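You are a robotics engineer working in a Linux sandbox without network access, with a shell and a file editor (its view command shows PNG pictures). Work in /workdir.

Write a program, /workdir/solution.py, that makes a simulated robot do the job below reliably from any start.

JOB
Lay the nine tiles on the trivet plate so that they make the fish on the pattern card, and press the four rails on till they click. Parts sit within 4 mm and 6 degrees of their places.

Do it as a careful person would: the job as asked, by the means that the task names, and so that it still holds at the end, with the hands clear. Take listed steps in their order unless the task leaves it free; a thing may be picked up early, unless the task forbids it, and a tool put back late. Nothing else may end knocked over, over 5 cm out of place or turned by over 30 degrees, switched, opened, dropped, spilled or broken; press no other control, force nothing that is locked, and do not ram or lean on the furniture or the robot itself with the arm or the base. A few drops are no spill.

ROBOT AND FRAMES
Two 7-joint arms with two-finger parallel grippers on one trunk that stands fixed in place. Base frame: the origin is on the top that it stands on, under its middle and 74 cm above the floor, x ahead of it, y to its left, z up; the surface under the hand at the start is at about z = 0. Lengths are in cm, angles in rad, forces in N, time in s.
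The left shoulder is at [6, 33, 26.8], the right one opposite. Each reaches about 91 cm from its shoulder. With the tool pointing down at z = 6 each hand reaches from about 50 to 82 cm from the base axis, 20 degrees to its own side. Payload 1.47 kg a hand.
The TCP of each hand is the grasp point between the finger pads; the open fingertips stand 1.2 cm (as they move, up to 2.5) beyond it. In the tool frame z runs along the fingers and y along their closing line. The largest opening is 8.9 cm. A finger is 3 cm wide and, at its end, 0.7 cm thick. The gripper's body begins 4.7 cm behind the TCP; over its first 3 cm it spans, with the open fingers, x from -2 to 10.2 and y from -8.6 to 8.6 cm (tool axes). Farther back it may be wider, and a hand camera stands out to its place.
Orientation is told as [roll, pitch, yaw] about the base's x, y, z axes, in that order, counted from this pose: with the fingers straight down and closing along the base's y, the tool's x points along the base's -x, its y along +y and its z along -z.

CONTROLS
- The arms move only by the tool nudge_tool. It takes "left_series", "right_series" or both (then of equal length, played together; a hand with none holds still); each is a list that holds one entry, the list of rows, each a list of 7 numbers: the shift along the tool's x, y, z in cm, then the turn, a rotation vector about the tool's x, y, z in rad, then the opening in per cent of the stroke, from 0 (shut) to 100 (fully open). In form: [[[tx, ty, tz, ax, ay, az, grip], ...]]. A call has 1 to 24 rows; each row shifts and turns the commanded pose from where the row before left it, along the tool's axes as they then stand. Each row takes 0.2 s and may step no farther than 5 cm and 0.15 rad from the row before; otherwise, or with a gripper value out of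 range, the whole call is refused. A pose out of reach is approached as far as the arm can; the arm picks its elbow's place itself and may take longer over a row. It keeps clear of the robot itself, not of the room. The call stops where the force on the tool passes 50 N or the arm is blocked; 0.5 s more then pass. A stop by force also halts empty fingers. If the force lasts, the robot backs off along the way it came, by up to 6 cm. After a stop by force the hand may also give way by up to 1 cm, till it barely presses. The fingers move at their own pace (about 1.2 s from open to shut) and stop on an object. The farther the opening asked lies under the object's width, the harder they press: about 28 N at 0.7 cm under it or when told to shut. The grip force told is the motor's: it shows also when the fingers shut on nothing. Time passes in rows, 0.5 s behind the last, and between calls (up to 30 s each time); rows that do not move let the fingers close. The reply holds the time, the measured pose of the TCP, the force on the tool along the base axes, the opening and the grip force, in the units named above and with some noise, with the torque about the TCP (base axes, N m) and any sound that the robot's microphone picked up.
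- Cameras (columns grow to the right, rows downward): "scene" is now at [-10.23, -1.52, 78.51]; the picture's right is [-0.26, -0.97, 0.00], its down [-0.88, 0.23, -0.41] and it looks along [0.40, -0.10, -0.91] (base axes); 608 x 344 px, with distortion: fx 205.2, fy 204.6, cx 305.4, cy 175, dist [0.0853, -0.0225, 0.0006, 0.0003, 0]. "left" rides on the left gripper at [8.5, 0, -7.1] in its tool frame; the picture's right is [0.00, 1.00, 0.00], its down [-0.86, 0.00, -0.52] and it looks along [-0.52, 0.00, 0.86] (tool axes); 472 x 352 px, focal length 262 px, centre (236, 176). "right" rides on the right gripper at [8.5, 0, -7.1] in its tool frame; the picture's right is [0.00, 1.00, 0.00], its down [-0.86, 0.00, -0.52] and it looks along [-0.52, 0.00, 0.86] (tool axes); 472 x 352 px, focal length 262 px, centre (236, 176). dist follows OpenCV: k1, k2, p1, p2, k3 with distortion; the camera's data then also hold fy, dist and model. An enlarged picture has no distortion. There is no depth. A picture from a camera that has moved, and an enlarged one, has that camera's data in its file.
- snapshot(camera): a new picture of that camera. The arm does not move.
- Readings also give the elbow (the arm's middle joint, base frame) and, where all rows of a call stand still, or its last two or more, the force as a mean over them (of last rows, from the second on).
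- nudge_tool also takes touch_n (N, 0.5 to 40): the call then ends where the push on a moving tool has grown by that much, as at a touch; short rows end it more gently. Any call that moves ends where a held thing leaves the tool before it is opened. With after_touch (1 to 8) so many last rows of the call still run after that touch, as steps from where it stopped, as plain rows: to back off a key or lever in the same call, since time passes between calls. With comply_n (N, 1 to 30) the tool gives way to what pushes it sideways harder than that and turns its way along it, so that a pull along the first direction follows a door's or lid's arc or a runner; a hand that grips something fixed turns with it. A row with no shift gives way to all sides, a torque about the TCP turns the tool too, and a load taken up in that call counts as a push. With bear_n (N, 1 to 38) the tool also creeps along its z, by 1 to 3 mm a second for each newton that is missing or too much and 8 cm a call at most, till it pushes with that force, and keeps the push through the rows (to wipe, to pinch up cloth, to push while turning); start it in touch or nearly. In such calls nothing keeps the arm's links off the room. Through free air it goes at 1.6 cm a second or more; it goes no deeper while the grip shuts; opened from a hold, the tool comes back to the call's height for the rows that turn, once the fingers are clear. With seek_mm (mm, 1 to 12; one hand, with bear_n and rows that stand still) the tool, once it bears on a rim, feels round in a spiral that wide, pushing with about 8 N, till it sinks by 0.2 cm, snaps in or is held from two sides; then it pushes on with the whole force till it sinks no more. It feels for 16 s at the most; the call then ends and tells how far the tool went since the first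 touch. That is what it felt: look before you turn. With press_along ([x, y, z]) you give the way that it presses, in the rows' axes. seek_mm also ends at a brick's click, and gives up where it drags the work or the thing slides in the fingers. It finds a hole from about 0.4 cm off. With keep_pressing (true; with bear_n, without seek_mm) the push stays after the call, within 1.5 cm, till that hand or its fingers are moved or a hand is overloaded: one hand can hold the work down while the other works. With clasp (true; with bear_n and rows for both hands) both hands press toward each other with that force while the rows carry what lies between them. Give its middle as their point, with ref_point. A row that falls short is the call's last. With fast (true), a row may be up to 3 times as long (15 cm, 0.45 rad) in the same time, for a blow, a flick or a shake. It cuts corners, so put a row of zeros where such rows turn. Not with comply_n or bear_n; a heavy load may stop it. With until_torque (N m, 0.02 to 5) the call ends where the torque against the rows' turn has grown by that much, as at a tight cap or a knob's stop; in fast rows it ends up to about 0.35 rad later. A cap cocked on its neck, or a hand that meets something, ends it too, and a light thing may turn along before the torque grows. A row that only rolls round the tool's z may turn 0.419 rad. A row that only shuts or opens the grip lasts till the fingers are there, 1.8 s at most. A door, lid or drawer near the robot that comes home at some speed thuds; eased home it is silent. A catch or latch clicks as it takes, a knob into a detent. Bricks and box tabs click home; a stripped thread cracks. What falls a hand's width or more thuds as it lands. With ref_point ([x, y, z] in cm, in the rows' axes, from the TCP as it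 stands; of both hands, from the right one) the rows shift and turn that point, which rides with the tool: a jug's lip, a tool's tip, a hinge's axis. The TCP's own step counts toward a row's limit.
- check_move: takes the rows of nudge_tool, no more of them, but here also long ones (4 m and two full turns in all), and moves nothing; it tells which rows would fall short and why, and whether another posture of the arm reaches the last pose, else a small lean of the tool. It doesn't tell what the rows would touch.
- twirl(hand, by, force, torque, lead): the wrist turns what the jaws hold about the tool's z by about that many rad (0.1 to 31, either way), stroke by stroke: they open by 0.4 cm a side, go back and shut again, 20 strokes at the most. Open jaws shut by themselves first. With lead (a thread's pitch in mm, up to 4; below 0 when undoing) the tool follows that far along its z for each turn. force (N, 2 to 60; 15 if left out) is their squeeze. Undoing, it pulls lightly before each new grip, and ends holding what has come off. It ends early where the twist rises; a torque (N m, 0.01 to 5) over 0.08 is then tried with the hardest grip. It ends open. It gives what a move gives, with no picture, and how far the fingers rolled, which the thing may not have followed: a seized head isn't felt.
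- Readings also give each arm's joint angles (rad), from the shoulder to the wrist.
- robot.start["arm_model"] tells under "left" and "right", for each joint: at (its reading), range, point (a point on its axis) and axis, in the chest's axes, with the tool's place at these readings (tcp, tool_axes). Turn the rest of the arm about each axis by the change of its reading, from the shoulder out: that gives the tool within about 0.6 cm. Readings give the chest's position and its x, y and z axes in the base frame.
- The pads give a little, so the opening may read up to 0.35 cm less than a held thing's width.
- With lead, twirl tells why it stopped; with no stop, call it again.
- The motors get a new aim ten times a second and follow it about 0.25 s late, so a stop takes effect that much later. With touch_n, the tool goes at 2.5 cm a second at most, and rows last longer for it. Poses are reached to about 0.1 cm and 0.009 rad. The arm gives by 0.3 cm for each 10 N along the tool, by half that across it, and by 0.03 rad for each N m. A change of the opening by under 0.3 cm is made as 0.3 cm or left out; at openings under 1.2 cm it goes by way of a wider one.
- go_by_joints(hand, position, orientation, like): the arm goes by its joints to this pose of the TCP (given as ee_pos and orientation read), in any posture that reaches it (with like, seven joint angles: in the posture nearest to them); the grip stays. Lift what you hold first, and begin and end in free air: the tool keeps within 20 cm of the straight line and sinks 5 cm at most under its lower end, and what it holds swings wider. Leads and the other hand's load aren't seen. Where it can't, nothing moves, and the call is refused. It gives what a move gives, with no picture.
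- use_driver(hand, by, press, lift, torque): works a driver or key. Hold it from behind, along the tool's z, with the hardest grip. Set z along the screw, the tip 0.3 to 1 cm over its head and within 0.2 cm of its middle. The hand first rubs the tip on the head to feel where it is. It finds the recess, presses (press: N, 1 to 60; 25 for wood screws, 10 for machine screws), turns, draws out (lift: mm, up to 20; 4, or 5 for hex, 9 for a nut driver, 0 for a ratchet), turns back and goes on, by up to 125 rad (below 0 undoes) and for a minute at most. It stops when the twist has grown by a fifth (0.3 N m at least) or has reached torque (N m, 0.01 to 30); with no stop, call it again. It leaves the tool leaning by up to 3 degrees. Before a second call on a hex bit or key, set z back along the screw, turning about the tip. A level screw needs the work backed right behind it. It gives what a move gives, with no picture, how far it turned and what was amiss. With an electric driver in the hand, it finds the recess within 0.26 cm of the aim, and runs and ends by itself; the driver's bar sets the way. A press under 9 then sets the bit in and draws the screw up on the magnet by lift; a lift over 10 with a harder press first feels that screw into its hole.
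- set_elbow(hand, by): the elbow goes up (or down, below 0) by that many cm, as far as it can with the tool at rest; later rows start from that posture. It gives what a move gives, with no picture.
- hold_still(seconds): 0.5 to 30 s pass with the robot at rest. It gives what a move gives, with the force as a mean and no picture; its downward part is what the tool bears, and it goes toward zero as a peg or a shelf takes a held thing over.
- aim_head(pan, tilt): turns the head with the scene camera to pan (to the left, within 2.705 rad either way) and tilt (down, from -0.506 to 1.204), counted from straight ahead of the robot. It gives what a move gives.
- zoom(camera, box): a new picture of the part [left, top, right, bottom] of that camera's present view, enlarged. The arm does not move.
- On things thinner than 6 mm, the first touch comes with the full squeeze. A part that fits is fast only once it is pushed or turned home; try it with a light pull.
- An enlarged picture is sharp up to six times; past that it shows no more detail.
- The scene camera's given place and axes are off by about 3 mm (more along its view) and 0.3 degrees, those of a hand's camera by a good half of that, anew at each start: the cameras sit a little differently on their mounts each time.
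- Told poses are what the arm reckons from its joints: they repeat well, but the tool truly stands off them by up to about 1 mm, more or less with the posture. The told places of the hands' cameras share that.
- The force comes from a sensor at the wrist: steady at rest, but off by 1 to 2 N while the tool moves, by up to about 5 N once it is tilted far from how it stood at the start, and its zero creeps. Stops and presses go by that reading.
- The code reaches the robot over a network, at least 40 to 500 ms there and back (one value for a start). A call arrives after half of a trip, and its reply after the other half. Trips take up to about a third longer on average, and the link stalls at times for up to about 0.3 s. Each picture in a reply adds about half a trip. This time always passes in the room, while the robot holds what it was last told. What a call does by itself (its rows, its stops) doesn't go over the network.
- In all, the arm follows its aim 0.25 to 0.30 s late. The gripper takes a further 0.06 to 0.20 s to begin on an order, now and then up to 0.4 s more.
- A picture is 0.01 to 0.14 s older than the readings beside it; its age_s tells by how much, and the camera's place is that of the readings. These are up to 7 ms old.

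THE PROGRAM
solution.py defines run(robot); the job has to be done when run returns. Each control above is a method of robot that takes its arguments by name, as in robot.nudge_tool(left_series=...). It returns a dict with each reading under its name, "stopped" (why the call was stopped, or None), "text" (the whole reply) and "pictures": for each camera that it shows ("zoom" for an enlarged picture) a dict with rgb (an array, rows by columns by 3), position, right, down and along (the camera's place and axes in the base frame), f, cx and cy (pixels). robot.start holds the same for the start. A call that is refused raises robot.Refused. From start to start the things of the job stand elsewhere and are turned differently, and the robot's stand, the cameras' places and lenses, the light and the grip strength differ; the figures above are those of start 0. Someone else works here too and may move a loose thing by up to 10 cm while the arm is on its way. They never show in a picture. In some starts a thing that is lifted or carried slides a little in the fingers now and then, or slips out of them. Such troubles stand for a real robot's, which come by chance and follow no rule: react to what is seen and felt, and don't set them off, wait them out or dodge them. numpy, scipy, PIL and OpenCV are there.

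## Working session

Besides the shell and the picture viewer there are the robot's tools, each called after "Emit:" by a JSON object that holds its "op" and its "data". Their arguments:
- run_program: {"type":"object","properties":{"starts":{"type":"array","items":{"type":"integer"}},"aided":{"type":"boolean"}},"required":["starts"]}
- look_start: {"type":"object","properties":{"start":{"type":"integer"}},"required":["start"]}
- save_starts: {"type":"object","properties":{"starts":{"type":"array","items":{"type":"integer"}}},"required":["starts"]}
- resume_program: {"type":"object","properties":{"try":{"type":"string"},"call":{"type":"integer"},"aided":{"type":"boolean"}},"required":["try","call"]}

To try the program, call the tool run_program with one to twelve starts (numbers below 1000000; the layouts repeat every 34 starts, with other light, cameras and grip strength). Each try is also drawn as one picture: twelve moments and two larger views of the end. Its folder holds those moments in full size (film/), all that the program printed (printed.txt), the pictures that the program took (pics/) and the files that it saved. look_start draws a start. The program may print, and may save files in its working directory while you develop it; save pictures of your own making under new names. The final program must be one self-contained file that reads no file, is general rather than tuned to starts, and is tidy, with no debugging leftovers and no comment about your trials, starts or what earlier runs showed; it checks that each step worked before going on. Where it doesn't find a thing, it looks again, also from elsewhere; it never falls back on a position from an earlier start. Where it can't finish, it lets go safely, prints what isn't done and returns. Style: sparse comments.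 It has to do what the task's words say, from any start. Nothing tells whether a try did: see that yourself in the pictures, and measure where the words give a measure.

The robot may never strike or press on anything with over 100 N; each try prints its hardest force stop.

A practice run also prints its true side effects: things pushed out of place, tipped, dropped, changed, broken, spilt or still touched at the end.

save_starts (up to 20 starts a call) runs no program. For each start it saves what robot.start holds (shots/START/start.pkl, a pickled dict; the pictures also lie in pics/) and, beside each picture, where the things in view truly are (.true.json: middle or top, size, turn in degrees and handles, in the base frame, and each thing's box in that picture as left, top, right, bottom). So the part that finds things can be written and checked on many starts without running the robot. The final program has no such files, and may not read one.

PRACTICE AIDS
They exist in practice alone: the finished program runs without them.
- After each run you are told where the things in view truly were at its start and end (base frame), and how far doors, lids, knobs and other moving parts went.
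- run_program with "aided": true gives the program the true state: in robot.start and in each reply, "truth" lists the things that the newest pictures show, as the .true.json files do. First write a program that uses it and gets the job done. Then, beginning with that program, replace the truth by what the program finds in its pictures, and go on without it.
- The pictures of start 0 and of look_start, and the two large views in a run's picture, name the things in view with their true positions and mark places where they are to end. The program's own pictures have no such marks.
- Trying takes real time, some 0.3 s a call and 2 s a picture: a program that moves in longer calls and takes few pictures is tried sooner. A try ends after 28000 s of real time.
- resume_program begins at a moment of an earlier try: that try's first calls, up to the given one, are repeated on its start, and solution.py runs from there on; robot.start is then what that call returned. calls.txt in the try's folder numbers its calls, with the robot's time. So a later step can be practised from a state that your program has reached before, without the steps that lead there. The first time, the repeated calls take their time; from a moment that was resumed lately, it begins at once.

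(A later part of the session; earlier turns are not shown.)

```bash
cd /workdir && cat src/50_bench.py
```

```text
LAY_PITCH, STRAY_LIMIT = 5.04, 0.25
TILE_ORDER = (4, 1, 3, 5, 7, 0, 2, 6, 8)
SEATS = [(0, np.array([-PIN_LINE, 0, np.pi / 2])), (0, np.array([PIN_LINE, 0, np.pi / 2])),
         (1, np.array([0, -PIN_LINE, 0])), (1, np.array([0, PIN_LINE, 0]))]
LOOKOUTS = [(8, 12), (8, -12), (20, -52), (0, -60), (45, -30), (35, 0), (45, 30), (20, 52), (0, 60), (55, 55), (70, 30),
            (70, -30), (55, -55)]
RAIL_TOPS = (THICKNESS, 1.9, 2.6, 3.3, 4.0)


def box_corners(centre, axes, low, high):
    return centre + np.array(list(itertools.product(*zip(low, high)))) @ axes.T


def cell_of(part):
    return np.r_[LAY_PITCH * CELLS[part.tile], 0]


class Bench:
    """Knows where the things lie, and looks for them."""

    def __init__(self, rig):
        self.rig, self.room = rig, rig.room
        self.parts, self.plate, self.plate_known = [], None, False
        self.finder, self.planner = None, Planner(rig.room)
        self.working = set(HANDS)
        self.calibrated = set()
        self.table = [np.zeros(2)] + [arm.base for arm in self.room.arms.values()]
        self.leads = []
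        self.charted = True
        self.match = 0  # DEV

    def lift_hands(self):
        rows = {}
        for hand in HANDS:
            p, R = self.rig.pose(hand)
            rows[hand + "_series"] = [[[*map(float, R.T @ UP * max(46 - p[2], 0) / 10), 0, 0, 0, 100]] * 10]
        self.rig.call("nudge_tool", **rows)

    def read_card(self):
        rig = self.rig
        if self.room.card is None:
            self.lift_hands()
        for pan in (0, 0.5, -0.5):
            rig.aim(pan, 0.85)
            sighting = find_card(rig.zoom(box_corners(np.zeros(3), turn3(pan), (40, -40, 0), (80, 40, 25))))
            if sighting is None:
                continue
            self.room.place_card(sighting[0])
            self.use(None)
            middle = card_point(sighting[0], 0, 0) - rig.head["position"]
            rig.aim(np.arctan2(middle[1], middle[0]), np.arctan2(-middle[2], np.linalg.norm(middle[:2])))
            view = rig.zoom(card_point(sighting[0], *(12 * SQUARE).T))
            sighting = find_card(view)
            pattern = sighting and read_pattern(view, sighting[1])
            if pattern is not None:
                self.room.place_card(sighting[0])
                self.finder = TileFinder(pattern)
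                self.table += list(placed(sighting[0], np.array([(s * CARD_HALF, CARD_FOOT, 0) for s in (-1, 1)]))[:, :2])
                return
        raise Setback("the pattern card was not made out")

    def rise(self, hand):
        p, R = self.rig.pose(hand)
        if p[2] < 8:
            self.rig.glide(hand, [(np.r_[p[:2], 9], R)])

    def use(self, hand):
        """Sends every arm but this one to rest."""
        for other in sorted(self.working - {hand}, key=lambda h: -self.rig.pose(h)[0][2]):
            self.rise(other)
            self.rig.travel(other, self.room.rest[other])
            self.working.discard(other)
            print("DEV REST", other, self.room.joints[other].round(2)) if np.abs(self.room.joints[other] - self.room.rest[other]).max() > 0.3 else 0  # DEV
        if hand:
            self.working.add(hand)
            self.rise(hand)

    def reach(self, poses, margin, opening, hands=HANDS, drop=0.0):
        """Brings a hand to one of the poses, the one at work if that is about as easy. Gives that hand, or None."""
        options = []
        for hand in hands:
            cost, q = self.rig.best_posture(hand, poses, margin, opening, drop)
            options.append((cost + 2.5 * (hand not in self.working) + (hand not in self.calibrated), hand, q))
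        cost, hand, q = min(options, default=(np.inf, None, None))
        if cost < np.inf:
            self.use(hand)
            self.rig.set_opening(hand, opening)
            self.rig.travel(hand, q)
            return hand

    def tile(self, index):
        return next((part for part in self.parts if part.tile == index), None)

    def rail_on(self, seat):
        return next((part for part in self.laid() if np.allclose(part.seat[:2], seat[:2])), None)

    def laid(self):
        return [part for part in self.parts if part.seat is not None]

    def loose(self):
        return [part for part in self.parts if part.seat is None]

    def missing(self):
        return len(self.parts) < 13 or not self.plate_known

    def over_plate(self, part):
        return np.abs(placed(relative(self.plate, part.pose), part.rim())[:, :2]).max(1).min() < PLATE_HALF

    def alone(self, part):
        return self.distance(placed(part.pose, part.rim()) + 0.5 * UP, part).min() > 0.3

    def seats(self, part):
        """Where a loose part is to go, in the plate's frame."""
        if part.rail is None:
            return [cell_of(part)]
        seat = next(seat for kind, seat in SEATS if kind == part.rail and self.rail_on(seat) is None)
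        return [seat, seat + [0, 0, np.pi]]

    def forget(self, part, lead):
        self.parts.remove(part)
        self.leads.append(np.array(lead[:2]))

    def plate_distance(self, points):
        local = (points - at_height(self.plate[:2], 0)) @ turn3(self.plate[2])
        plate = box_distance(np.abs(local) - [PLATE_HALF, PLATE_HALF, PLATE_TOP])
        tab = box_distance(np.abs(local - [0, PLATE_HALF, 0]) - [2.1, 3.6, PLATE_TOP])
        pins = box_distance(np.abs(local[:, None] - at_height(PINS, 0)) - [0.3, 0.3, LAID_TOP]).min(1)
        return np.minimum.reduce([plate, tab, pins])

    def distance(self, points, but=None):
        """Distance to the plate, its pins and the parts."""
        return np.minimum.reduce([self.plate_distance(points)] + [part.distance(points) for part in self.parts if part is not but])

    def off_table(self, places):
        """How far places lie outside the stretch of table that things were seen standing on."""
        hull = ConvexHull(np.vstack([self.table, placed(self.plate, at_height(PLATE_HALF * SQUARE, 0))[:, :2]])).equations
        return (places[..., :2] @ hull[:, :2].T + hull[:, 2]).max(-1)

    def move_plate(self, pose):
        for part in self.laid():
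            part.lay(compose(pose, relative(self.plate, part.pose)), part.centre[2])
        self.plate = pose

    def lose_plate(self):
        self.plate_known = False
        self.leads.append(self.plate[:2])
        raise Setback("the plate is not where it was seen")

    def enter(self, part):
        if self.room.card_distance(part.centre) > 0:
            print("DEV found", part.name, part.centre.round(1), np.degrees(part.axes[2, :2]).round(0), "ON EDGE" * part.on_edge) if self.calibrated else 0  # DEV
            self.parts.append(part)
            self.table.append(part.centre[:2])
            if self.plate_known and self.adopt(part):
                self.charted = False

    def adopt(self, part):
        """Counts a part as laid if it lies at its place or near enough to be slid there."""
        pose = relative(self.plate, part.pose)
        if part.rail is None:
            off = pose - cell_of(part)
            if np.abs(off[:2]).max() < 1.2 and abs(off[2]) < 0.3 and part.lies_on(PLATE_TOP):
                part.seat = cell_of(part)
        elif not part.on_edge and part.centre[2] < LAID_TOP + 0.7 and part.axes[2, 2] > np.cos(0.075):
            for kind, seat in SEATS:
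                if (kind == part.rail and np.linalg.norm(pose[:2] - seat[:2]) < 0.6 and abs(np.sin(pose[2] - seat[2])) < 0.05
                        and self.rail_on(seat) is None):
                    part.seat = seat
        if part.seat is not None:
            part.lay(part.pose, LAID_TOP)
        return part.seat is not None

    def strange_rails(self, view, kind, tops, but=None):
        """Rails of a kind in a view that are not among the known ones."""
        known = [part for part in self.parts if part.rail is not None and part is not but]

        def strange(centre, axes):
            pixel = view.project(centre)
            return not any(abs(axes[:, 0] @ part.axes[:, 0]) > 0.98 and (np.abs(
                (view.on_level(pixel, part.centre[2]) - part.centre) @ part.axes[:, :2]) < (2.5, 1.3)).all() for part in known)

        for top in tops:
            found = [Part(centre, axes, rail=seen) for seen, centre, axes in find_rails(view, top) if strange(centre, axes)]
            known += found
            if any(part.rail == kind for part in found):
                return [part for part in found if part.rail == kind]
        standing = find_rails_on_edge(view, kind) if view.tool and view.position[2] < 35 else []
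        return [Part(centre, axes, rail=kind, on_edge=True) for centre, axes in standing if strange(centre, axes)]

    def find_tile(self, view, index, place, reach):
        """A tile near a place, as (centre, axes), or None; lying flat on the table or the plate wins a near tie."""
        known = self.tile(index)
        hints = [(known.centre + rise * UP, known.axes) for rise in (0, 0.8)] if known else []
        found = self.finder.search(view, index, place, reach, hints)
        if found is None:
            return None
        centre, axes, match = found
        fits = [(centre, axes, match - 0.015)]
        for top in (THICKNESS, LAID_TOP):
            flat = Part(view.on_level(view.project(centre), top), turn3(flat_pose(centre, axes)[2]), tile=index)
            if top == THICKNESS:
                possible = not self.plate_known or self.plate_distance(placed(flat.pose, flat.rim())).min() > -0.45
            else:
                possible = self.plate_known and self.plate_distance(flat.centre[None] * [1, 1, 0])[0] < 1
            if possible:
                fits.append(self.finder.fit(view, index, flat.centre, flat.axes, LEVEL))
        return max(fits, key=lambda fit: fit[2])[:2]

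    def locate_plate(self, view):
        """Finds the plate by a tile that lies on it, or else by its outline."""
        sighting = None
        for part in [part for part in self.laid() if part.rail is None][:3]:
            found = None if sighting else self.finder.search(view, part.tile, part.centre[:2], 12)
            if found:
                spot, axes = view.on_level(view.project(found[0]), LAID_TOP), turn3(flat_pose(*found[:2])[2])
                fit = self.fit(view, part, spot, axes, LEVEL)
                sighting = fit and (compose(flat_pose(*fit), relative(part.pose, self.plate)), True)
        sighting = sighting or find_plate(view)
        if sighting and self.room.card_distance(np.r_[sighting[0][:2], 0]) > 0:
            self.move_plate(sighting[0])
            self.plate_known, self.charted = sighting[1], not self.laid()

    def note(self, view, lead=None):
        """Enters the missing things that a view shows; near a lead it looks harder."""
        if not self.plate_known:
            self.locate_plate(view)
        if any(self.tile(index) is None for index in range(9)):
            for index, centre, axes, _ in self.finder.all(view):
                if self.tile(index) is None:
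                    part = Part(centre, axes, tile=index)
                    if self.plate_known and not self.alone(part):
                        part.centre, part.axes = self.find_tile(view, index, centre[:2], 3) or (centre, axes)
                    self.enter(part)
        for index in range(9) if lead is not None else ():
            found = self.tile(index) is None and self.find_tile(view, index, lead, 12)
            if found:
                self.enter(Part(*found, tile=index))
        for kind in (0, 1):
            wanted = 2 - sum(part.rail == kind for part in self.parts)
            for part in self.strange_rails(view, kind, RAIL_TOPS if view.tool else RAIL_TOPS[:1])[:wanted] if wanted else []:
                self.enter(part)

    def peer(self, place, height):
        """A hand camera's view down on a place, or None."""
        options = []
        for hand, lean in itertools.product(HANDS, (0, 10)):
            base = self.room.arms[hand].base
            azimuth = np.arctan2(*(place - base)[::-1])
            eye = base + unit(azimuth) * np.clip(np.linalg.norm(place - base) + lean, 26, 66)
            turned = tool_axes(azimuth + np.arange(4) * np.pi / 2, CAMERA_TILT)
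            cost = np.linalg.norm(eye - place) + 0.05 * np.linalg.norm(place - base) - 4 * (hand in self.working)
            options.append((cost, hand, [(np.r_[eye, height] - R @ CAMERA_AT, R) for R in turned]))
        for _, hand, poses in sorted(options, key=lambda option: option[0]):
            with contextlib.suppress(Setback):
                if self.reach(poses, 3.0, STROKE, [hand]):
                    return self.rig.look(hand)

    def peer_round(self, places, height, close=False):
        for place in places:
            place = np.array(place[:2], float)
            view = self.missing() and self.peer(place, height)
            if view:
                self.note(view, place if close else None)

    def survey(self):
        """Looks where things went missing, then from the head, then all round, till everything is known."""
        self.peer_round(self.leads[-3:], 30, True)
        if self.missing():
            self.use(None)
            self.rig.aim(0, 1.15)
        for x, y in itertools.product((42, 8, 70), (0, -40, 40)):
            if self.missing():
                self.note(self.rig.zoom(box_corners(np.array([x, y, 0]), np.eye(3), (-27, -27, 0), (27, 27, 0))))
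        print("DEV head survey", len(self.parts), self.plate_known, "lacks", [i + 1 for i in range(9) if not self.tile(i)], [p.rail for p in self.parts if p.rail is not None])  # DEV
        if self.plate is not None and not self.plate_known:
            self.peer_round([self.plate], 36)
        self.peer_round([lead + 7 * unit(a) for lead in self.leads[-2:] for a in (0, 2.1, 4.2)], 25, True)
        self.peer_round(LOOKOUTS, 42)
        if not self.missing():
            self.leads = []

    def view_plate(self, quarters, hands):
        """A hand with its view of the whole plate, turned by any of so many quarter turns; or None."""
        yaws = self.plate[2] + np.array(quarters) * np.pi / 2
        for height in (17, 23):
            hand = self.reach([(np.r_[self.plate[:2] - 3 * unit(a), height], tool_axes(a)) for a in yaws], 2.5, STROKE, hands)
            if hand:
                return self.rig.look(hand)

    def calibrate(self, hand):
        """Finds how the hand's camera sits, from views of the plate with the hand turned all ways."""
        views, poses = [], []
        for quarter in range(4):
            view = self.view_plate([quarter], [hand])
            pose, support = fit_plate(view, self.plate, 1.3) if view else (None, np.zeros(2))
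            if support.min() > 25:
                views.append(view)
                poses.append(pose)
                self.move_plate(pose)
        if views:
            self.rig.mount[hand], pose = fit_mount(views, poses)
            self.move_plate(pose)
        elif not self.laid():
            self.lose_plate()
        self.calibrated.add(hand)
        print("DEV mount", hand, len(views), self.rig.mount[hand].round(4), self.plate.round(3))  # DEV

    def fit(self, view, part, centre, axes, free, least=0.82):
        """Fits a part; gives its centre and axes, or None."""
        if part.rail is None:
            fits = [self.finder.fit(view, part.tile, centre, axes, free, (blur, 0.0)) for blur in (0.2, 0.1)]
            centre, axes, match = max(fits, key=lambda fit: fit[2])
        else:
            fitter = fit_rail_on_edge if part.on_edge else fit_rail
            centre, axes, match = fitter(view, part.rail, centre, axes, [k for k in free if k != 3])
        self.match = round(match, 2)  # DEV
        return (centre, axes) if match > (least if part.rail is None else 0.45) else None

    def measure_rail(self, view, part, centre, axes):
        """Fits a rail from a guess, level where it lies flat on the table or the plate. Tells whether it is there."""
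        fit = self.fit(view, part, centre, axes, ANYHOW)
        if not fit:
            return False
        part.centre, part.axes = fit
        for level in (0, PLATE_TOP):
            if part.lies_on(level) or self.alone(part) and part.centre[2] < part.thickness + 1:
                top = level + part.thickness
                part.lay(flat_pose(view.on_level(view.project(part.centre), top), part.axes), top)
                part.centre, part.axes = self.fit(view, part, part.centre, part.axes, LEVEL) or (part.centre, part.axes)
                break
        return True

    def refind(self, view, part):
        """Measures a part anew; forgets it if it isn't there."""
        if part.rail is None:
            found = (self.find_tile(view, part.tile, part.centre[:2], 1.5) or self.find_tile(view, part.tile, part.centre[:2], 11)
                     or self.fit(view, part, part.centre, part.axes, LEVEL, 0.75))
            if found:
                part.centre, part.axes = found
                return True
        else:
            others = self.strange_rails(view, part.rail, RAIL_TOPS, part)
            unmoved = Part(part.centre, part.axes, rail=part.rail, on_edge=part.on_edge)
            for other in sorted(others, key=lambda o: np.linalg.norm(o.centre - part.centre)) + [unmoved]:
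                part.on_edge = other.on_edge
                end_for_end = turn3(np.pi * (other.axes[:, 0] @ part.axes[:, 0] < 0))
                if self.measure_rail(view, part, other.centre, other.axes @ end_for_end):
                    return True
        self.forget(part, part.centre)
        return False

    def sight_plate(self, view, whole):
        """Measures the plate by its edges and by the parts that lie on it; the edges lead if the view holds it whole."""
        fits = [(part, self.fit(view, part, part.centre, part.axes, LEVEL)) for part in self.laid()]
        fits = [(part, *fit) for part, fit in fits if fit]
        marks, pixels = np.zeros((0, 3)), np.zeros((0, 2))
        for part, centre, axes in fits:
            spots = at_height(1.8 * SQUARE if part.rail is None else [(s * RAIL_HOLES[part.rail], 0) for s in (-1, 1)], 0)
            spots = spots[view.sees(centre + spots @ axes.T)]
            marks = np.vstack([marks, placed(relative(self.plate, part.pose), spots) + LAID_TOP * UP])
            pixels = np.vstack([pixels, view.project(centre + spots @ axes.T)])
        pose, support = fit_plate(view, self.plate)
        if support.min() < (25 if whole else 10) or not whole and len(fits) > 1:
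            if not fits and count_pins(view, self.plate) < 2:
                self.lose_plate()
            shifts = [centre[:2] - part.centre[:2] for part, centre, _ in fits] or [np.zeros(2)]
            pose = self.plate + np.r_[np.median(shifts, axis=0), 0]
        z = view.position[2]  # DEV
        pose = register(view, pose, marks, pixels, *((1.0, 0.5) if whole else (0.25, 0.1)))
        print("DEV plate", (relative(self.plate, pose) * [10, 10, 57.3]).round(1), support, len(marks), round(view.position[2] - z, 2))  # DEV
        self.move_plate(pose)

    def chart(self):
        """Measures where the laid parts lie on the plate; those that are off their places count as loose again."""
        view = self.view_plate(range(4), self.calibrated) or self.view_plate(range(4), HANDS)
        if view is None:
            raise Setback("there is no room to look at the plate")
        self.sight_plate(view, True)
        for part in self.laid():
            if part.rail is not None:
                part.centre, part.axes = self.fit(view, part, part.centre, part.axes, LEVEL) or (part.centre, part.axes)
            elif all(other.distance(part.centre - UP) > 3.5 for other in self.loose() if self.over_plate(other)):
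                part.seat = None
                if self.refind(view, part):
                    self.adopt(part)
        self.charted = True
        print("DEV strays", *[f"{p.tile}:{(10 * self.stray(p) @ turn2(self.plate[2])).round(1)}" for p in self.laid() if p.rail is None]) if len(self.laid()) == 13 else 0  # DEV
        print("DEV chart", *[f"{p.tile}:{(wrap((relative(self.plate, p.pose) - p.seat) * [1, 1, 2]) * [10, 10, 28.6]).round(1)}" for p in self.laid()])  # DEV

    def stray(self, tile):
        """How far a laid tile lies from the middle of its ninth of the frame, along the base's axes."""
        rails = [part.centre[:2] for part in self.laid() if part.rail is not None]
        middle = np.mean(rails, axis=0) if len(rails) == 4 else self.plate[:2]
        return tile.centre[:2] - middle - turn2(self.plate[2]) @ (PITCH * CELLS[tile.tile])

    def excess(self, tile, outward):
        """How far a laid tile stands out of its cell on one side."""
        corners = placed(relative(self.plate, tile.pose), at_height(TILE_SIDE / 2 * SQUARE, 0))[:, :2]
        return ((corners - tile.seat[:2]) @ outward).max() - TILE_SIDE / 2

    def beside(self, seat):
        """The laid tiles that border on the seat of a tile or rail, as (excess, tile, direction), the worst first."""
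        found = []
        for tile in (part for part in self.laid() if part.rail is None):
            if np.abs(seat[:2]).max() == PIN_LINE:
                outward = seat[:2] / PIN_LINE
                borders = tile.seat[:2] @ outward > 0
            else:
                outward = np.round((seat[:2] - tile.seat[:2]) / LAY_PITCH)
                borders = np.abs(outward).sum() == 1
            if borders:
                found.append((self.excess(tile, outward), tile, outward))
        return sorted(found, key=lambda entry: -entry[0])
```

```bash
cd /workdir && cat src/60_job.py
```

```text
class Job:
    def __init__(self, robot):
        self.rig = Rig(robot)
        self.bench = Bench(self.rig)
        self.held = None
        self.trail = []
        self.tries = Counter()

    def takes(self, part, grips, stand_in=None):
        return self.bench.planner.takes(stand_in or part, grips, lambda points: self.bench.distance(points, part))

    def laying_grips(self, part, goal):
        """Upright grips, as deep as the fingers' room at the goal allows."""
        grips = []
        for turn in part.turns:
            deep = part.grip(DEEP, turn)
            tips = fingertips(*tool_for(deep, goal, LAID_TOP), part.width + 0.6, tip_length(part.width))
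            roomy = part.rail is None and self.bench.distance(tips, part).min() > 0.2
            grips.append(deep if roomy else part.grip(SHALLOW, turn))
        return grips

    def resting_places(self, part):
        """Free poses on the open table, the likeliest first."""
        bench = self.bench
        yaws = part.pose[2] + np.arange(1 if part.rail is None else 4) * np.pi / 4
        poses = np.array(list(itertools.product(range(18, 62, 3), range(-48, 49, 3), yaws)))
        poses = poses[bench.off_table(poses) < 0]
        rims = np.array([placed(pose, part.rim()) for pose in poses])
        free = bench.distance(rims.reshape(-1, 3) + 0.5 * UP, part).reshape(len(poses), -1).min(1) - 3 * part.on_edge
        room = np.minimum(bench.room.fixed_distance(rims).min(1), 18)
        cost = 0.05 * np.linalg.norm(poses[:, :2] - part.centre[:2], axis=1) - room - np.minimum(free, 4)
        chosen = []
        for i in np.argsort(cost):
            if free[i] > 2.0 and all(np.linalg.norm(poses[i, :2] - c[:2]) > 8 for c in chosen):
                chosen.append(poses[i])
        return chosen[:12]

    def staging_plan(self, part, goals, least):
        """A plan that brings the part to a place from where it is easier to lay, or None."""
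        planner = self.bench.planner
        takes = self.takes(part, part.any_grips())
        takes = sorted(takes, key=lambda take: take.cost + 3 * max(2.5 - take.margin, 0))[:60]
        best = None
        for pose in self.resting_places(part) if takes else []:
            stand_in = Part(np.r_[pose[:2], THICKNESS], turn3(pose[2]), part.tile, part.rail)
            onward = planner.plans(stand_in, self.takes(part, self.laying_grips(stand_in, goals[0]), stand_in), goals, LAID_TOP)
            if not onward or onward[0].margin < least:
                continue
            there = planner.routes(part, takes, [pose + [0, 0, turn] for turn in part.turns], part.thickness)
            if there and there[0].margin > least:
                best, least = there[0], min(there[0].margin, onward[0].margin) + 0.3
                if least > min(2.0, max(take.margin for take in takes)):
                    break
        return best

    def choose_plan(self, part, goals):
        """A plan that leads to one of the goals, or to a better place where that is tight; or None."""
        flat = part.lies_on(0) and not part.on_edge and not self.bench.over_plate(part)
        takes = self.takes(part, self.laying_grips(part, goals[0])) if flat else []
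        plan = next(iter(self.bench.planner.routes(part, takes, goals, LAID_TOP) if takes else []), None)
        staging = None
        if plan is None or plan.margin < 1.5:
            staging = self.staging_plan(part, goals, -0.3 if plan is None else plan.margin + 0.4)
        elif plan.cost > 6:
            staging = self.staging_plan(part, goals, 1.5)
            staging = staging if staging and staging.cost < plan.cost - 2 else None
        print("DEV plan", part.name, part.centre.round(1), plan and (plan.hand, round(float(plan.cost), 1), round(float(plan.margin), 1), plan.bend), "t", self.rig.state["t"])  # DEV
        print("DEV STAGING", staging.goal.round(1), staging.hand, round(staging.cost, 1), round(staging.margin, 1), np.arccos(-staging.grip.axes[2, 2]).round(2), staging.grip.offset.round(1)) if staging else 0  # DEV
        return staging or plan

    def fetch(self, part):
        """Carries a part over its seat and gives that seat; or only to a better place, and gives None."""
        bench = self.bench
        seats = bench.seats(part)
        goals = [compose(bench.plate, seat) for seat in seats]
        plan = self.choose_plan(part, goals)
        misses = sum(np.linalg.norm(at[:2] - part.centre[:2]) < 1.5 for _, at, _ in bench.planner.missed)
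        if (plan is None or plan.margin < 0.7 or misses > 2) and self.drag(part):
            return None
        if plan is None:
            bench.forget(part, part.centre)
            raise Setback(f"no way was found to bring {part.name} to its place")
        if not self.take(part, plan):
            return None
        self.carry(plan)
        seat = next((seat for seat, goal in zip(seats, goals) if goal is plan.goal), None)
        if seat is None:
            self.put_down(plan.goal)
        return seat

    def holds(self):
        part, hand, _ = self.held
        return abs(self.rig.opening(hand) - part.width + 0.1) < 0.45

    def check_hold(self):
        if not self.holds():
            raise Setback(f"{self.held[0].name} is not in the fingers")

    def approach(self, part, plan, opening):
        """Hovers over a part and measures it anew; False if it lies too far from where the plan has it."""
        rig, bench, hand = self.rig, self.bench, plan.hand
        if hand not in bench.calibrated:
            bench.calibrate(hand)
        bench.use(hand)
        bench.planner.missed.append((hand, *part.tool(plan.grip)))
        rig.set_opening(hand, opening)
        rig.travel(hand, plan.hover)
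        centre, axes, width = part.centre, part.axes, part.width
        if not bench.refind(rig.look(hand), part):
            raise Setback(f"{part.name} is not where it was seen")
        shift, turn = part.centre - centre, Rotation.from_matrix(part.axes @ axes.T).magnitude()
        print("DEV refind", shift.round(2), round(turn, 2), np.degrees(part.axes[2, :2]).round(1))  # DEV
        near = np.linalg.norm(shift) < np.clip(plan.margin, 0.4, 1.8) and abs(shift[2]) < 0.3 and turn < 0.1
        if near or np.linalg.norm(shift[:2]) > 0.4:
            bench.planner.missed.pop()
        return not bench.adopt(part) and near and width == part.width

    def way_out(self, part):
        """The short straight shift that gives a part the most room, or None."""
        bench = self.bench
        ways = np.array([length * unit(a) for length in (0, 2, 3.5, 5.5) for a in np.arange(16) * np.pi / 8])
        rim = part.centre + part.rim() @ part.axes.T - 0.5 * UP
        rims = rim + at_height(np.linspace(0, ways, 5), 0)[:, :, None]
        free = bench.distance(rims.reshape(-1, 3), part).reshape(rims.shape[:3]).min(-1)
        room = bench.room.fixed_distance(rims).min(-1)
        gain = np.minimum(room[-1], 8) + 3 * np.minimum(free[-1], 2) - 0.1 * np.linalg.norm(ways, axis=1)
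        blocked = np.minimum(free, room).min(0) < min(free[0, 0], room[0, 0], 0.6) - 0.15
        gain[blocked | (bench.off_table(part.centre[:2] + ways) > max(bench.off_table(part.centre), 0) + 1.5)] = -np.inf
        return ways[gain.argmax()] if gain.max() > gain[0] + 0.7 else None

    def drag(self, part):
        """Draws a part that is hard to get round into the open, with the fingertips on its top. False if that is no use."""
        rig, bench = self.rig, self.bench
        way = None if part.on_edge else self.way_out(part)
        plan = way is not None and bench.planner.drag(part, way)
        if not plan:
            return False
        print("DEV DRAG", part.name, way.round(1), plan.hand, round(plan.margin, 1), plan.grip.axes[:, 2].round(2))  # DEV
        openings = [o for o in (5, 3.5, 2) if bench.planner.margins(plan.hand, plan.hover, o)[0] > min(plan.margin, 1)]
        if self.approach(part, plan, max(openings, default=0)):
            hand, (p, R) = plan.hand, part.tool(plan.grip)
            bench.planner.missed.append((hand, p, R))
            rig.set_opening(hand, 0)
            rig.glide(hand, [(p + 1.2 * UP, R)])
            if rig.feel(hand, -1.8 * UP):
                rig.bear(hand, 7, rig.rows(hand, [(rig.pose(hand)[0] + np.r_[way, 0], R)], 0.3))
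                part.centre = part.centre + np.r_[way, 0]
                bench.charted &= not bench.over_plate(part)
            rig.shift(hand, 3 * UP, 1.0)
        return True

    def take(self, part, plan):
        """Grips a part; False if it lies too far from where the plan has it."""
        rig, bench, hand, width = self.rig, self.bench, plan.hand, part.width
        if not self.approach(part, plan, width + 1.1):
            return False
        p, R = part.tool(plan.grip)
        bench.planner.missed.append((hand, p, R))
        if bench.distance(fingertips(p, R, width + 1.1, tip_length(width)), part).min() < 0.15:
            rig.set_opening(hand, width + 0.6)
        rig.glide(hand, [(p - 3 * R[:, 2], R), (p - 1.4 * R[:, 2], R)])
        rig.feel(hand, p - rig.pose(hand)[0])
        at, axes = rig.pose(hand)
        if at[2] > p[2] + 0.35:
            print("DEV short", rig.reply["stopped"], (at - p).round(2), rig.state[hand + "_contact_force"])  # DEV
            raise Setback(f"the fingers did not get down round {part.name}")
        self.held = part, hand, Grip(part.axes.T @ (at - part.centre), part.axes.T @ axes)
        self.trail = [(at, axes)]
        rig.set_opening(hand, width - 0.8)
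        print("DEV gripped", rig.opening(hand), rig.state[hand + "_gripper_force"], (at - p).round(2), "depth", round(tip_length(width) - self.held[2].offset[2], 2))  # DEV
        self.check_hold()
        bench.planner.missed.pop()
        return True

    def carry(self, plan):
        part, hand, _ = self.held
        p, R = self.trail[0]
        way = carry_way(part.pose, plan.goal, plan.spin, plan.bend)
        tops = np.maximum(CARRY_GAP + part.thickness, part.centre[2] + 2.2 - 0.2 * np.arange(len(way)))
        tops[-1] = CARRY_GAP + part.thickness
        self.trail += [(p + 1.5 * UP, R), *zip(*tool_for(plan.grip, way, tops))]
        stopped = self.rig.glide(hand, self.trail[1:])
        print("DEV carry stopped", stopped, self.rig.pose(hand)[0].round(1)) if stopped else 0  # DEV
        self.check_hold()
        if stopped or np.linalg.norm(self.rig.pose(hand)[0] - self.trail[-1][0]) > 1.0:
            raise Setback(f"{part.name} could not be carried: {stopped}")

    def let_go(self):
        part, hand, _ = self.held
        self.rig.set_opening(hand, max(part.width, self.rig.opening(hand)) + 0.6)
        self.held = None
        p, R = self.rig.pose(hand)
        self.rig.glide(hand, [(p - 1.5 * R[:, 2], R), (p - 1.5 * R[:, 2] + 3.5 * UP, R)])

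    def tipping_pose(self, pose):
        """The tool's pose that leans a rail on edge past its tipping point, and where the rail then comes to lie."""
        part, hand, grip = self.held
        options = []
        for side in (-1, 1):
            edge = np.array([0, side * THICKNESS / 2, -RAIL_WIDTH])
            axes = turn3(pose[2]) @ Rotation.from_rotvec([-side * 0.68, 0, 0]).as_matrix()
            p, R = placed(pose, edge * [1, 1, 0] + UP) + axes @ (grip.offset - edge), axes @ grip.axes
            q, reached = self.rig.room.arms[hand].inverse(self.rig.room.joints[hand][None], p, R, 20)
            margin = self.bench.planner.margins(hand, q, part.width)[0] if reached[0] else -1
            options.append((margin, (p, R), compose(pose, (0, side * (THICKNESS + RAIL_WIDTH) / 2, 0))))
        margin, tool, landing = max(options, key=lambda option: option[0])
        if margin < 0.3:
            raise Setback("there is no room to lay a rail flat")
        return tool, landing

    def put_down(self, pose):
        part, hand, grip = self.held
        tool = tool_for(grip, pose, THICKNESS + 1.5)
        if part.on_edge:
            tool, pose = self.tipping_pose(pose)
        self.rig.glide(hand, [tool])
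        self.rig.feel(hand, -1.9 * UP)
        self.check_hold()
        self.let_go()
        part.on_edge = False
        part.lay(pose, THICKNESS)

    def recover(self):
        """Empties the hand after a setback: what it still holds goes back the way it came."""
        if self.held is None:
            return
        rig, (part, hand, grip) = self.rig, self.held
        if self.holds() and len(self.trail) > 1:
            p, R = rig.pose(hand)
            k = np.argmin([np.linalg.norm(at - p) + 5 * np.linalg.norm(axes - R) for at, axes in self.trail[1:]]) + 1
            rig.glide(hand, [(np.r_[p[:2], self.trail[k][0][2]], R), *self.trail[k:0:-1]])
        kept = self.holds()
        if kept or rig.opening(hand) > part.width - 0.5:
            rig.feel(hand, (tip_length(part.width) + 0.1 - rig.pose(hand)[0][2]) * UP)
        else:
            rig.shift(hand, 1.5 * UP)
        p, R = rig.pose(hand)
        self.let_go()
        if not kept or np.linalg.norm(p - self.trail[0][0]) > 1:
            self.bench.forget(part, p - R @ grip.axes.T @ grip.offset)
            self.bench.charted = not self.bench.laid()

    def sight_held(self):
        """Measures the plate and the part in the fingers in one picture. Gives the grip as it truly is."""
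        bench, (part, hand, grip) = self.bench, self.held
        view = self.rig.look(hand)
        p, R = view.tool
        axes = R @ grip.axes.T
        centre = p - axes @ grip.offset
        whole = view.open.copy()
        view.hide(box_corners(centre, axes, np.r_[-part.half - 0.3, -THICKNESS], np.r_[part.half + 0.3, 0.1]))
        bench.sight_plate(view, False)
        view.open = whole
        fit = bench.fit(view, part, centre, axes, ANYHOW, 0.75)
        if fit is None and part.rail is None:
            fit = bench.finder.search(view, part.tile, centre[:2], 3)
        if fit is None or fit[1][2, 2] < np.cos(0.2):
            raise Setback(f"{part.name} does not sit well in the fingers")
        free = fit  # DEV
        if fit[1][2, 2] > np.cos(0.06):
            level = turn3(flat_pose(*fit[:2])[2])
            if part.rail is not None and abs(fit[0][2] - centre[2]) < 0.45:
                fit = bench.fit(view, part, view.on_level(view.project(fit[0]), centre[2]), level, LEVEL) or fit
            else:
                fit = bench.fit(view, part, fit[0], level, RAISED, 0.75) or fit
        centre, axes = fit[:2]
        seen = Grip(axes.T @ (p - centre), axes.T @ R)
        print("DEV held", bench.match, (seen.offset - grip.offset).round(2), np.degrees(Rotation.from_matrix(seen.axes @ grip.axes.T).as_rotvec()).round(1), np.degrees(free[1][2, :2]).round(1))  # DEV
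        self.held = part, hand, seen
        return seen

    def lower(self, pose):
        """Lowers the held part over a pose on the plate till it touches. Gives how far it then stands above its seat."""
        rig, (_, hand, grip) = self.rig, self.held
        above = tool_for(grip, compose(self.bench.plate, pose), LAID_TOP + THICKNESS + 0.35)
        rig.glide(hand, [(np.r_[above[0][:2], max(rig.pose(hand)[0][2] - 0.3, above[0][2])], above[1]), above], 1.0)
        rig.settle(hand, *above)
        self.check_hold()
        rig.feel(hand, -(THICKNESS + 0.8) * UP)
        self.check_hold()
        p, R = rig.pose(hand)
        return (p - R @ grip.axes.T @ grip.offset)[2] - LAID_TOP

    def lay_tile(self, part):
        """Lowers a tile a little outside its cell and slides it up to its neighbours."""
        rig, bench = self.rig, self.bench
        cell = self.fetch(part)
        if cell is None:
            return
        grip, hand = self.sight_held(), self.held[1]
        bench.charted = False
        outside = cell + np.r_[0.42 * CELLS[part.tile], 0]
        height = self.lower(outside)
        print("DEV lowered", round(height, 2))  # DEV
        if height > THICKNESS - 0.2:
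            raise Setback(f"{part.name} came down on something")
        way = [tool_for(grip, compose(bench.plate, pose), LAID_TOP + height + 0.13) for pose in (outside, cell)]
        rig.glide(hand, way, 0.15)
        rig.settle(hand, *way[1])
        self.let_go()
        part.lay(compose(bench.plate, cell), LAID_TOP)
        part.seat = cell

    def touch(self, part, opening):
        """Sets the fingertips on a laid part. Gives the hand and the height of the touch above a seated top."""
        spot = part.centre
        hand = self.bench.reach([(spot + 6 * UP, tool_axes(part.pose[2] + turn)) for turn in part.turns], 0.7, opening, drop=3.8)
        if hand is None:
            raise Setback(f"{part.name} is out of reach")
        self.rig.glide(hand, [(spot + (tip_length(opening) + 1.5) * UP, self.rig.pose(hand)[1])])
        self.rig.feel(hand, -2.0 * UP)
        return hand, self.rig.pose(hand)[0][2] - tip_length(opening) - LAID_TOP

    def push_tile(self, part, outward, deeper):
        """Pushes a laid tile back into its cell from one side, with the narrow sides of the fingers."""
        rig, bench = self.rig, self.bench
        across = outward[::-1]
        middle = (part.seat[:2] @ outward + TILE_SIDE / 2 + FINGER_HALF) * outward
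        middle += relative(bench.plate, part.pose)[:2] @ across * across
        start = bench.excess(part, outward) + 0.35

        def pose(out, side):
            return compose(bench.plate, np.r_[middle + out * outward + side * across, np.arctan2(*outward[::-1])])

        def room(side, opening):
            tips = [fingertips(np.r_[at[:2], PLATE_TOP + 0.5], tool_axes(at[2]), opening, 0) for at in (pose(start, side), pose(0.5, side))]
            return min(bench.distance(np.vstack(tips), part).min(), 0.4) + 0.03 * (opening - abs(side))

        side, opening = max(itertools.product(np.linspace(-0.6, 0.6, 13), (2.8, 2.0, 1.3)), key=lambda way: room(*way))
        level, over = PLATE_TOP + 0.5 + tip_length(opening), pose(start, side)
        hovers = [(np.r_[over[:2], level + 4.5], tool_axes(over[2] + turn)) for turn in (0, np.pi)]
        hand = room(side, opening) > 0.2 and bench.reach(hovers, 0.7, opening, drop=4.5)
        if not hand:
            raise Setback(f"there is no room to push {part.name}")
        bench.charted = False
        bench.sight_plate(rig.look(hand), False)
        R = rig.pose(hand)[1]
        begin, end = (np.r_[pose(out, side)[:2], level] for out in (start, -deeper))
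        print("DEV PUSH", part.name, hand, outward, "excess", round(start - 0.35, 2), "aim", round(-deeper, 2), round(side, 1), opening, "room", round(room(side, opening), 2), "cam out", bool(R[:2, 0] @ unit(over[2]) > 0))  # DEV
        rig.glide(hand, [(begin + 1.2 * UP, R)])
        rig.settle(hand, begin + 1.2 * UP, R)
        if not rig.feel(hand, -1.2 * UP):
            rig.glide(hand, [(end, R)], 0.1, touch_n=6)
            print("DEV pushed", (10 * (rig.pose(hand)[0] - end)[:2] @ turn2(over[2])).round(1), round(rig.pose(hand)[0][2] - level, 2), rig.reply["stopped"], rig.state[hand + "_contact_force"])  # DEV
        rig.glide(hand, [(np.r_[begin[:2], rig.pose(hand)[0][2]], R), (begin + 3 * UP, R)], 0.6)

    def set_rail(self, part):
        """Lowers a rail onto its pins, a hair outside so that it misses what lies there already."""
        bench = self.bench
        seat = self.fetch(part)
        if seat is None:
            return
        outward = seat[:2] / PIN_LINE
        bias = np.clip(bench.beside(seat)[0][0], (0.06, 0.1)[part.rail], 0.1)
        for out, along in ((0, 0), (0.07, 0), (-0.07, 0), (0.13, 0), (0.03, 0.1), (0.03, -0.1)):
            self.sight_held()
            self.rig.heard_click = False
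            height = self.lower(seat + np.r_[(bias + out) * outward + along * unit(seat[2]), 0])
            print("DEV lowered", round(height, 2), round(bias, 2), out, along)  # DEV
            if height < THICKNESS - 0.2:
                self.let_go()
                part.lay(compose(bench.plate, seat), LAID_TOP)
                part.seat = seat
                return
            self.rig.shift(self.held[1], (CARRY_GAP - PLATE_TOP - height) * UP, 1.0)
        bench.charted = False
        raise Setback(f"{part.name} does not go onto its pins")

    def press_rail(self, part):
        """Presses a rail till it snaps home; failing that, compares its top with the tiles'."""
        rig, bench = self.rig, self.bench
        hand, start = self.touch(part, 0.0)
        if not -0.4 < start < 0.8:
            part.seat = None
            bench.forget(part, part.centre)
            raise Setback(f"{part.name} does not sit on its pins")
        for force in (8, 16, 24, 30, 36):
            rig.nudge(hand, [[0] * 7] * 5, bear_n=force, comply_n=4)
            print("DEV press", force, round(start, 2), round(rig.pose(hand)[0][2] - tip_length(0) - LAID_TOP, 2), rig.state[hand + "_contact_force"], rig.reply.get("heard"))  # DEV
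            if rig.heard_click and force >= 24:
                break
        part.clicked, rig.heard_click = rig.heard_click, False
        end = rig.pose(hand)[0][2] - tip_length(0) - LAID_TOP
        rig.shift(hand, 2.5 * UP, 1.0)
        bench.charted = False
        if not part.clicked:
            beside = min((tile for tile in bench.laid() if tile.rail is None), key=lambda t: np.linalg.norm(t.centre - part.centre))
            other, level = self.touch(beside, 0.0)
            print("DEV tile level", round(level, 2), round(end, 2))  # DEV
            part.clicked = other == hand and end < level + 0.04
            rig.shift(other, 2.5 * UP, 1.0)

    def centre_tile(self, part):
        """Draws a framed tile to the middle of its place, with the fingertips on its top."""
        rig, way = self.rig, np.r_[-self.bench.stray(part), 0]
        self.bench.charted = False
        hand, _ = self.touch(part, 0.0)
        rig.bear(hand, 7)
        goal = rig.pose(hand)[0] + way
        for _ in range(4):
            p, R = rig.pose(hand)
            left = (goal - p) * [1, 1, 0]
            print("DEV CENTRE", part.tile, (10 * way[:2] @ turn2(self.bench.plate[2])).round(1), "left", (10 * left[:2] @ turn2(self.bench.plate[2])).round(1), rig.state[hand + "_contact_force"], rig.reply["stopped"])  # DEV
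            if left @ way < 0.15 * way @ way or rig.bear(hand, 7, rig.rows(hand, [(p + left, R)], 0.05)):
                break
        rig.shift(hand, 2.5 * UP, 1.0)

    def pushes(self, seat, limit):
        """Steps that push back the tiles which stand too far into the room of the next part."""
        for excess, tile, outward in self.bench.beside(seat):
            what = "push", tile.tile, *outward
            if excess > limit:
                yield what, 6, self.push_tile, (tile, outward, min(0.02 + 0.05 * self.tries[what], 0.15))

    def steps(self):
        """What is to be done, the most pressing first, as (what, how often it may be tried, step, arguments)."""
        bench = self.bench
        if bench.finder is None:
            yield "card", 3, bench.read_card, ()
            return
        if bench.missing():
            yield ("survey", len(bench.laid())), 12, bench.survey, ()
        if not bench.plate_known:
            return
        if not bench.charted:
            yield ("chart", len(bench.laid())), 40, bench.chart, ()
        for part in sorted(filter(bench.over_plate, bench.loose()), key=lambda part: -part.centre[2]):
            yield ("clear", part.name, len(bench.laid())), 10, self.fetch, (part,)
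        for index in TILE_ORDER:
            part = bench.tile(index)
            if part is not None and part.seat is None:
                yield from self.pushes(cell_of(part), 0.24)
                yield ("lay", index), 16, self.lay_tile, (part,)
        for number, (kind, seat) in enumerate(SEATS) if sum(part.rail is None for part in bench.laid()) == 9 else ():
            part = bench.rail_on(seat)
            spare = [rail for rail in bench.loose() if rail.rail == kind]
            if part is not None and not part.clicked:
                yield ("press", number), 4, self.press_rail, (part,)
            elif part is None and spare:
                goal = compose(bench.plate, seat)[:2]
                part = min(spare, key=lambda rail: np.linalg.norm(rail.centre[:2] - goal))
                yield from self.pushes(seat, 0.11 if self.tries["set", number] < 3 else 0.04)
                yield ("set", number), 16, self.set_rail, (part,)
        if sum(part.clicked for part in bench.laid()) == 4:
            strays = {part: np.linalg.norm(bench.stray(part)) for part in bench.laid() if part.rail is None}
            for part in sorted(strays, key=strays.get, reverse=True):
                if strays[part] > STRAY_LIMIT:
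                    yield ("centre", part.tile), 3, self.centre_tile, (part,)

    def work(self):
        while True:
            chosen = next((step for step in self.steps() if self.tries[step[0]] < step[1]), None)
            if chosen is None:
                return
            what, _, step, arguments = chosen
            self.tries[what] += 1
            if self.rig.state["t"] > 2200: return print("DEV OUT OF TIME")  # DEV
            try:
                step(*arguments)
            except (Setback, ValueError, cv2.error) as setback:
                print(f"Setback: {setback}.")
                print("DEV SETBACK", setback, self.rig.state["t"], "" if type(setback) is Setback else "CRASH" + __import__("traceback").format_exc())  # DEV
                self.recover()

    def undone(self):
        bench = self.bench
        left = []
        for index in range(9):
            part = bench.tile(index)
            if part is None or part.seat is None:
                left.append(f"tile {index + 1} is not laid")
            elif np.linalg.norm(bench.stray(part)) > 0.4 or abs(relative(bench.plate, part.pose)[2]) > 0.1:
                left.append(f"tile {index + 1} lies off its place")
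        rails = sum(part.clicked for part in bench.laid())
        return left + ([f"{4 - rails} of the rails are not pressed on"] if rails < 4 else [])

    def withdraw(self):
        if self.held:
            self.let_go()
        if self.bench.room.card is not None:
            self.bench.use(None)

    def run(self):
        for stage in (self.work, self.withdraw):
            try:
                stage()
            except Setback as setback:
                print(f"Stopped: {setback}.")
        left = self.undone()
        print(f"Not done: {'; '.join(left)}." if left else "The fish is laid and the four rails are pressed on.")


def run(robot):
    Job(robot).run()
```

```bash
cd /workdir && ls runs/034_start111 runs/034_start111/film; cat runs/034_start111/printed.txt; tail -60 runs/034_start111/calls.txt | cut -c1-220
```

```text
runs/034_start111:
calls.txt
film
film.png
pics
printed.txt
solution.py

runs/034_start111/film:
00_0s.png
01_32s.png
02_63s.png
03_96s.png
04_141s.png
05_199s.png
06_249s.png
07_348s.png
08_482s.png
09_601s.png
10_703s.png
11_820s.png
The fish is laid and the four rails are pressed on.
419 717.0 s snapshot
420 720.0 s nudge_tool
421 721.4 s go_by_joints
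422 722.3 s nudge_tool
423 725.7 s nudge_tool
424 727.4 s nudge_tool
425 729.1 s nudge_tool
426 730.8 s nudge_tool
427 732.6 s nudge_tool
428 734.3 s nudge_tool
429 735.6 s nudge_tool
430 736.6 s nudge_tool
431 737.6 s go_by_joints
432 738.5 s nudge_tool
433 742.4 s nudge_tool
434 743.7 s nudge_tool
435 744.6 s nudge_tool
436 746.7 s nudge_tool
437 748.7 s go_by_joints
438 748.9 s snapshot
439 751.9 s nudge_tool
440 754.1 s go_by_joints
441 755.8 s nudge_tool
442 759.4 s nudge_tool
443 761.1 s nudge_tool
444 762.8 s nudge_tool
445 764.5 s nudge_tool
446 766.2 s nudge_tool
447 767.9 s nudge_tool
448 769.2 s nudge_tool
449 770.3 s nudge_tool
450 771.3 s go_by_joints
451 772.2 s nudge_tool
452 776.0 s nudge_tool
453 777.3 s nudge_tool
454 778.2 s nudge_tool
455 780.3 s nudge_tool
456 781.6 s go_by_joints
457 781.7 s snapshot
458 784.9 s nudge_tool
459 787.0 s go_by_joints
460 788.7 s nudge_tool
461 792.2 s nudge_tool
462 793.9 s nudge_tool
463 795.6 s nudge_tool
464 797.3 s nudge_tool
465 799.0 s nudge_tool
466 800.7 s nudge_tool
467 802.0 s nudge_tool
468 803.1 s nudge_tool
469 804.1 s go_by_joints
470 805.0 s nudge_tool
471 808.9 s nudge_tool
472 810.2 s nudge_tool
473 811.1 s nudge_tool
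474 813.2 s nudge_tool
475 814.4 s go_by_joints
476 814.6 s snapshot
477 817.8 s go_by_joints
478 820.0 s go_by_joints
```

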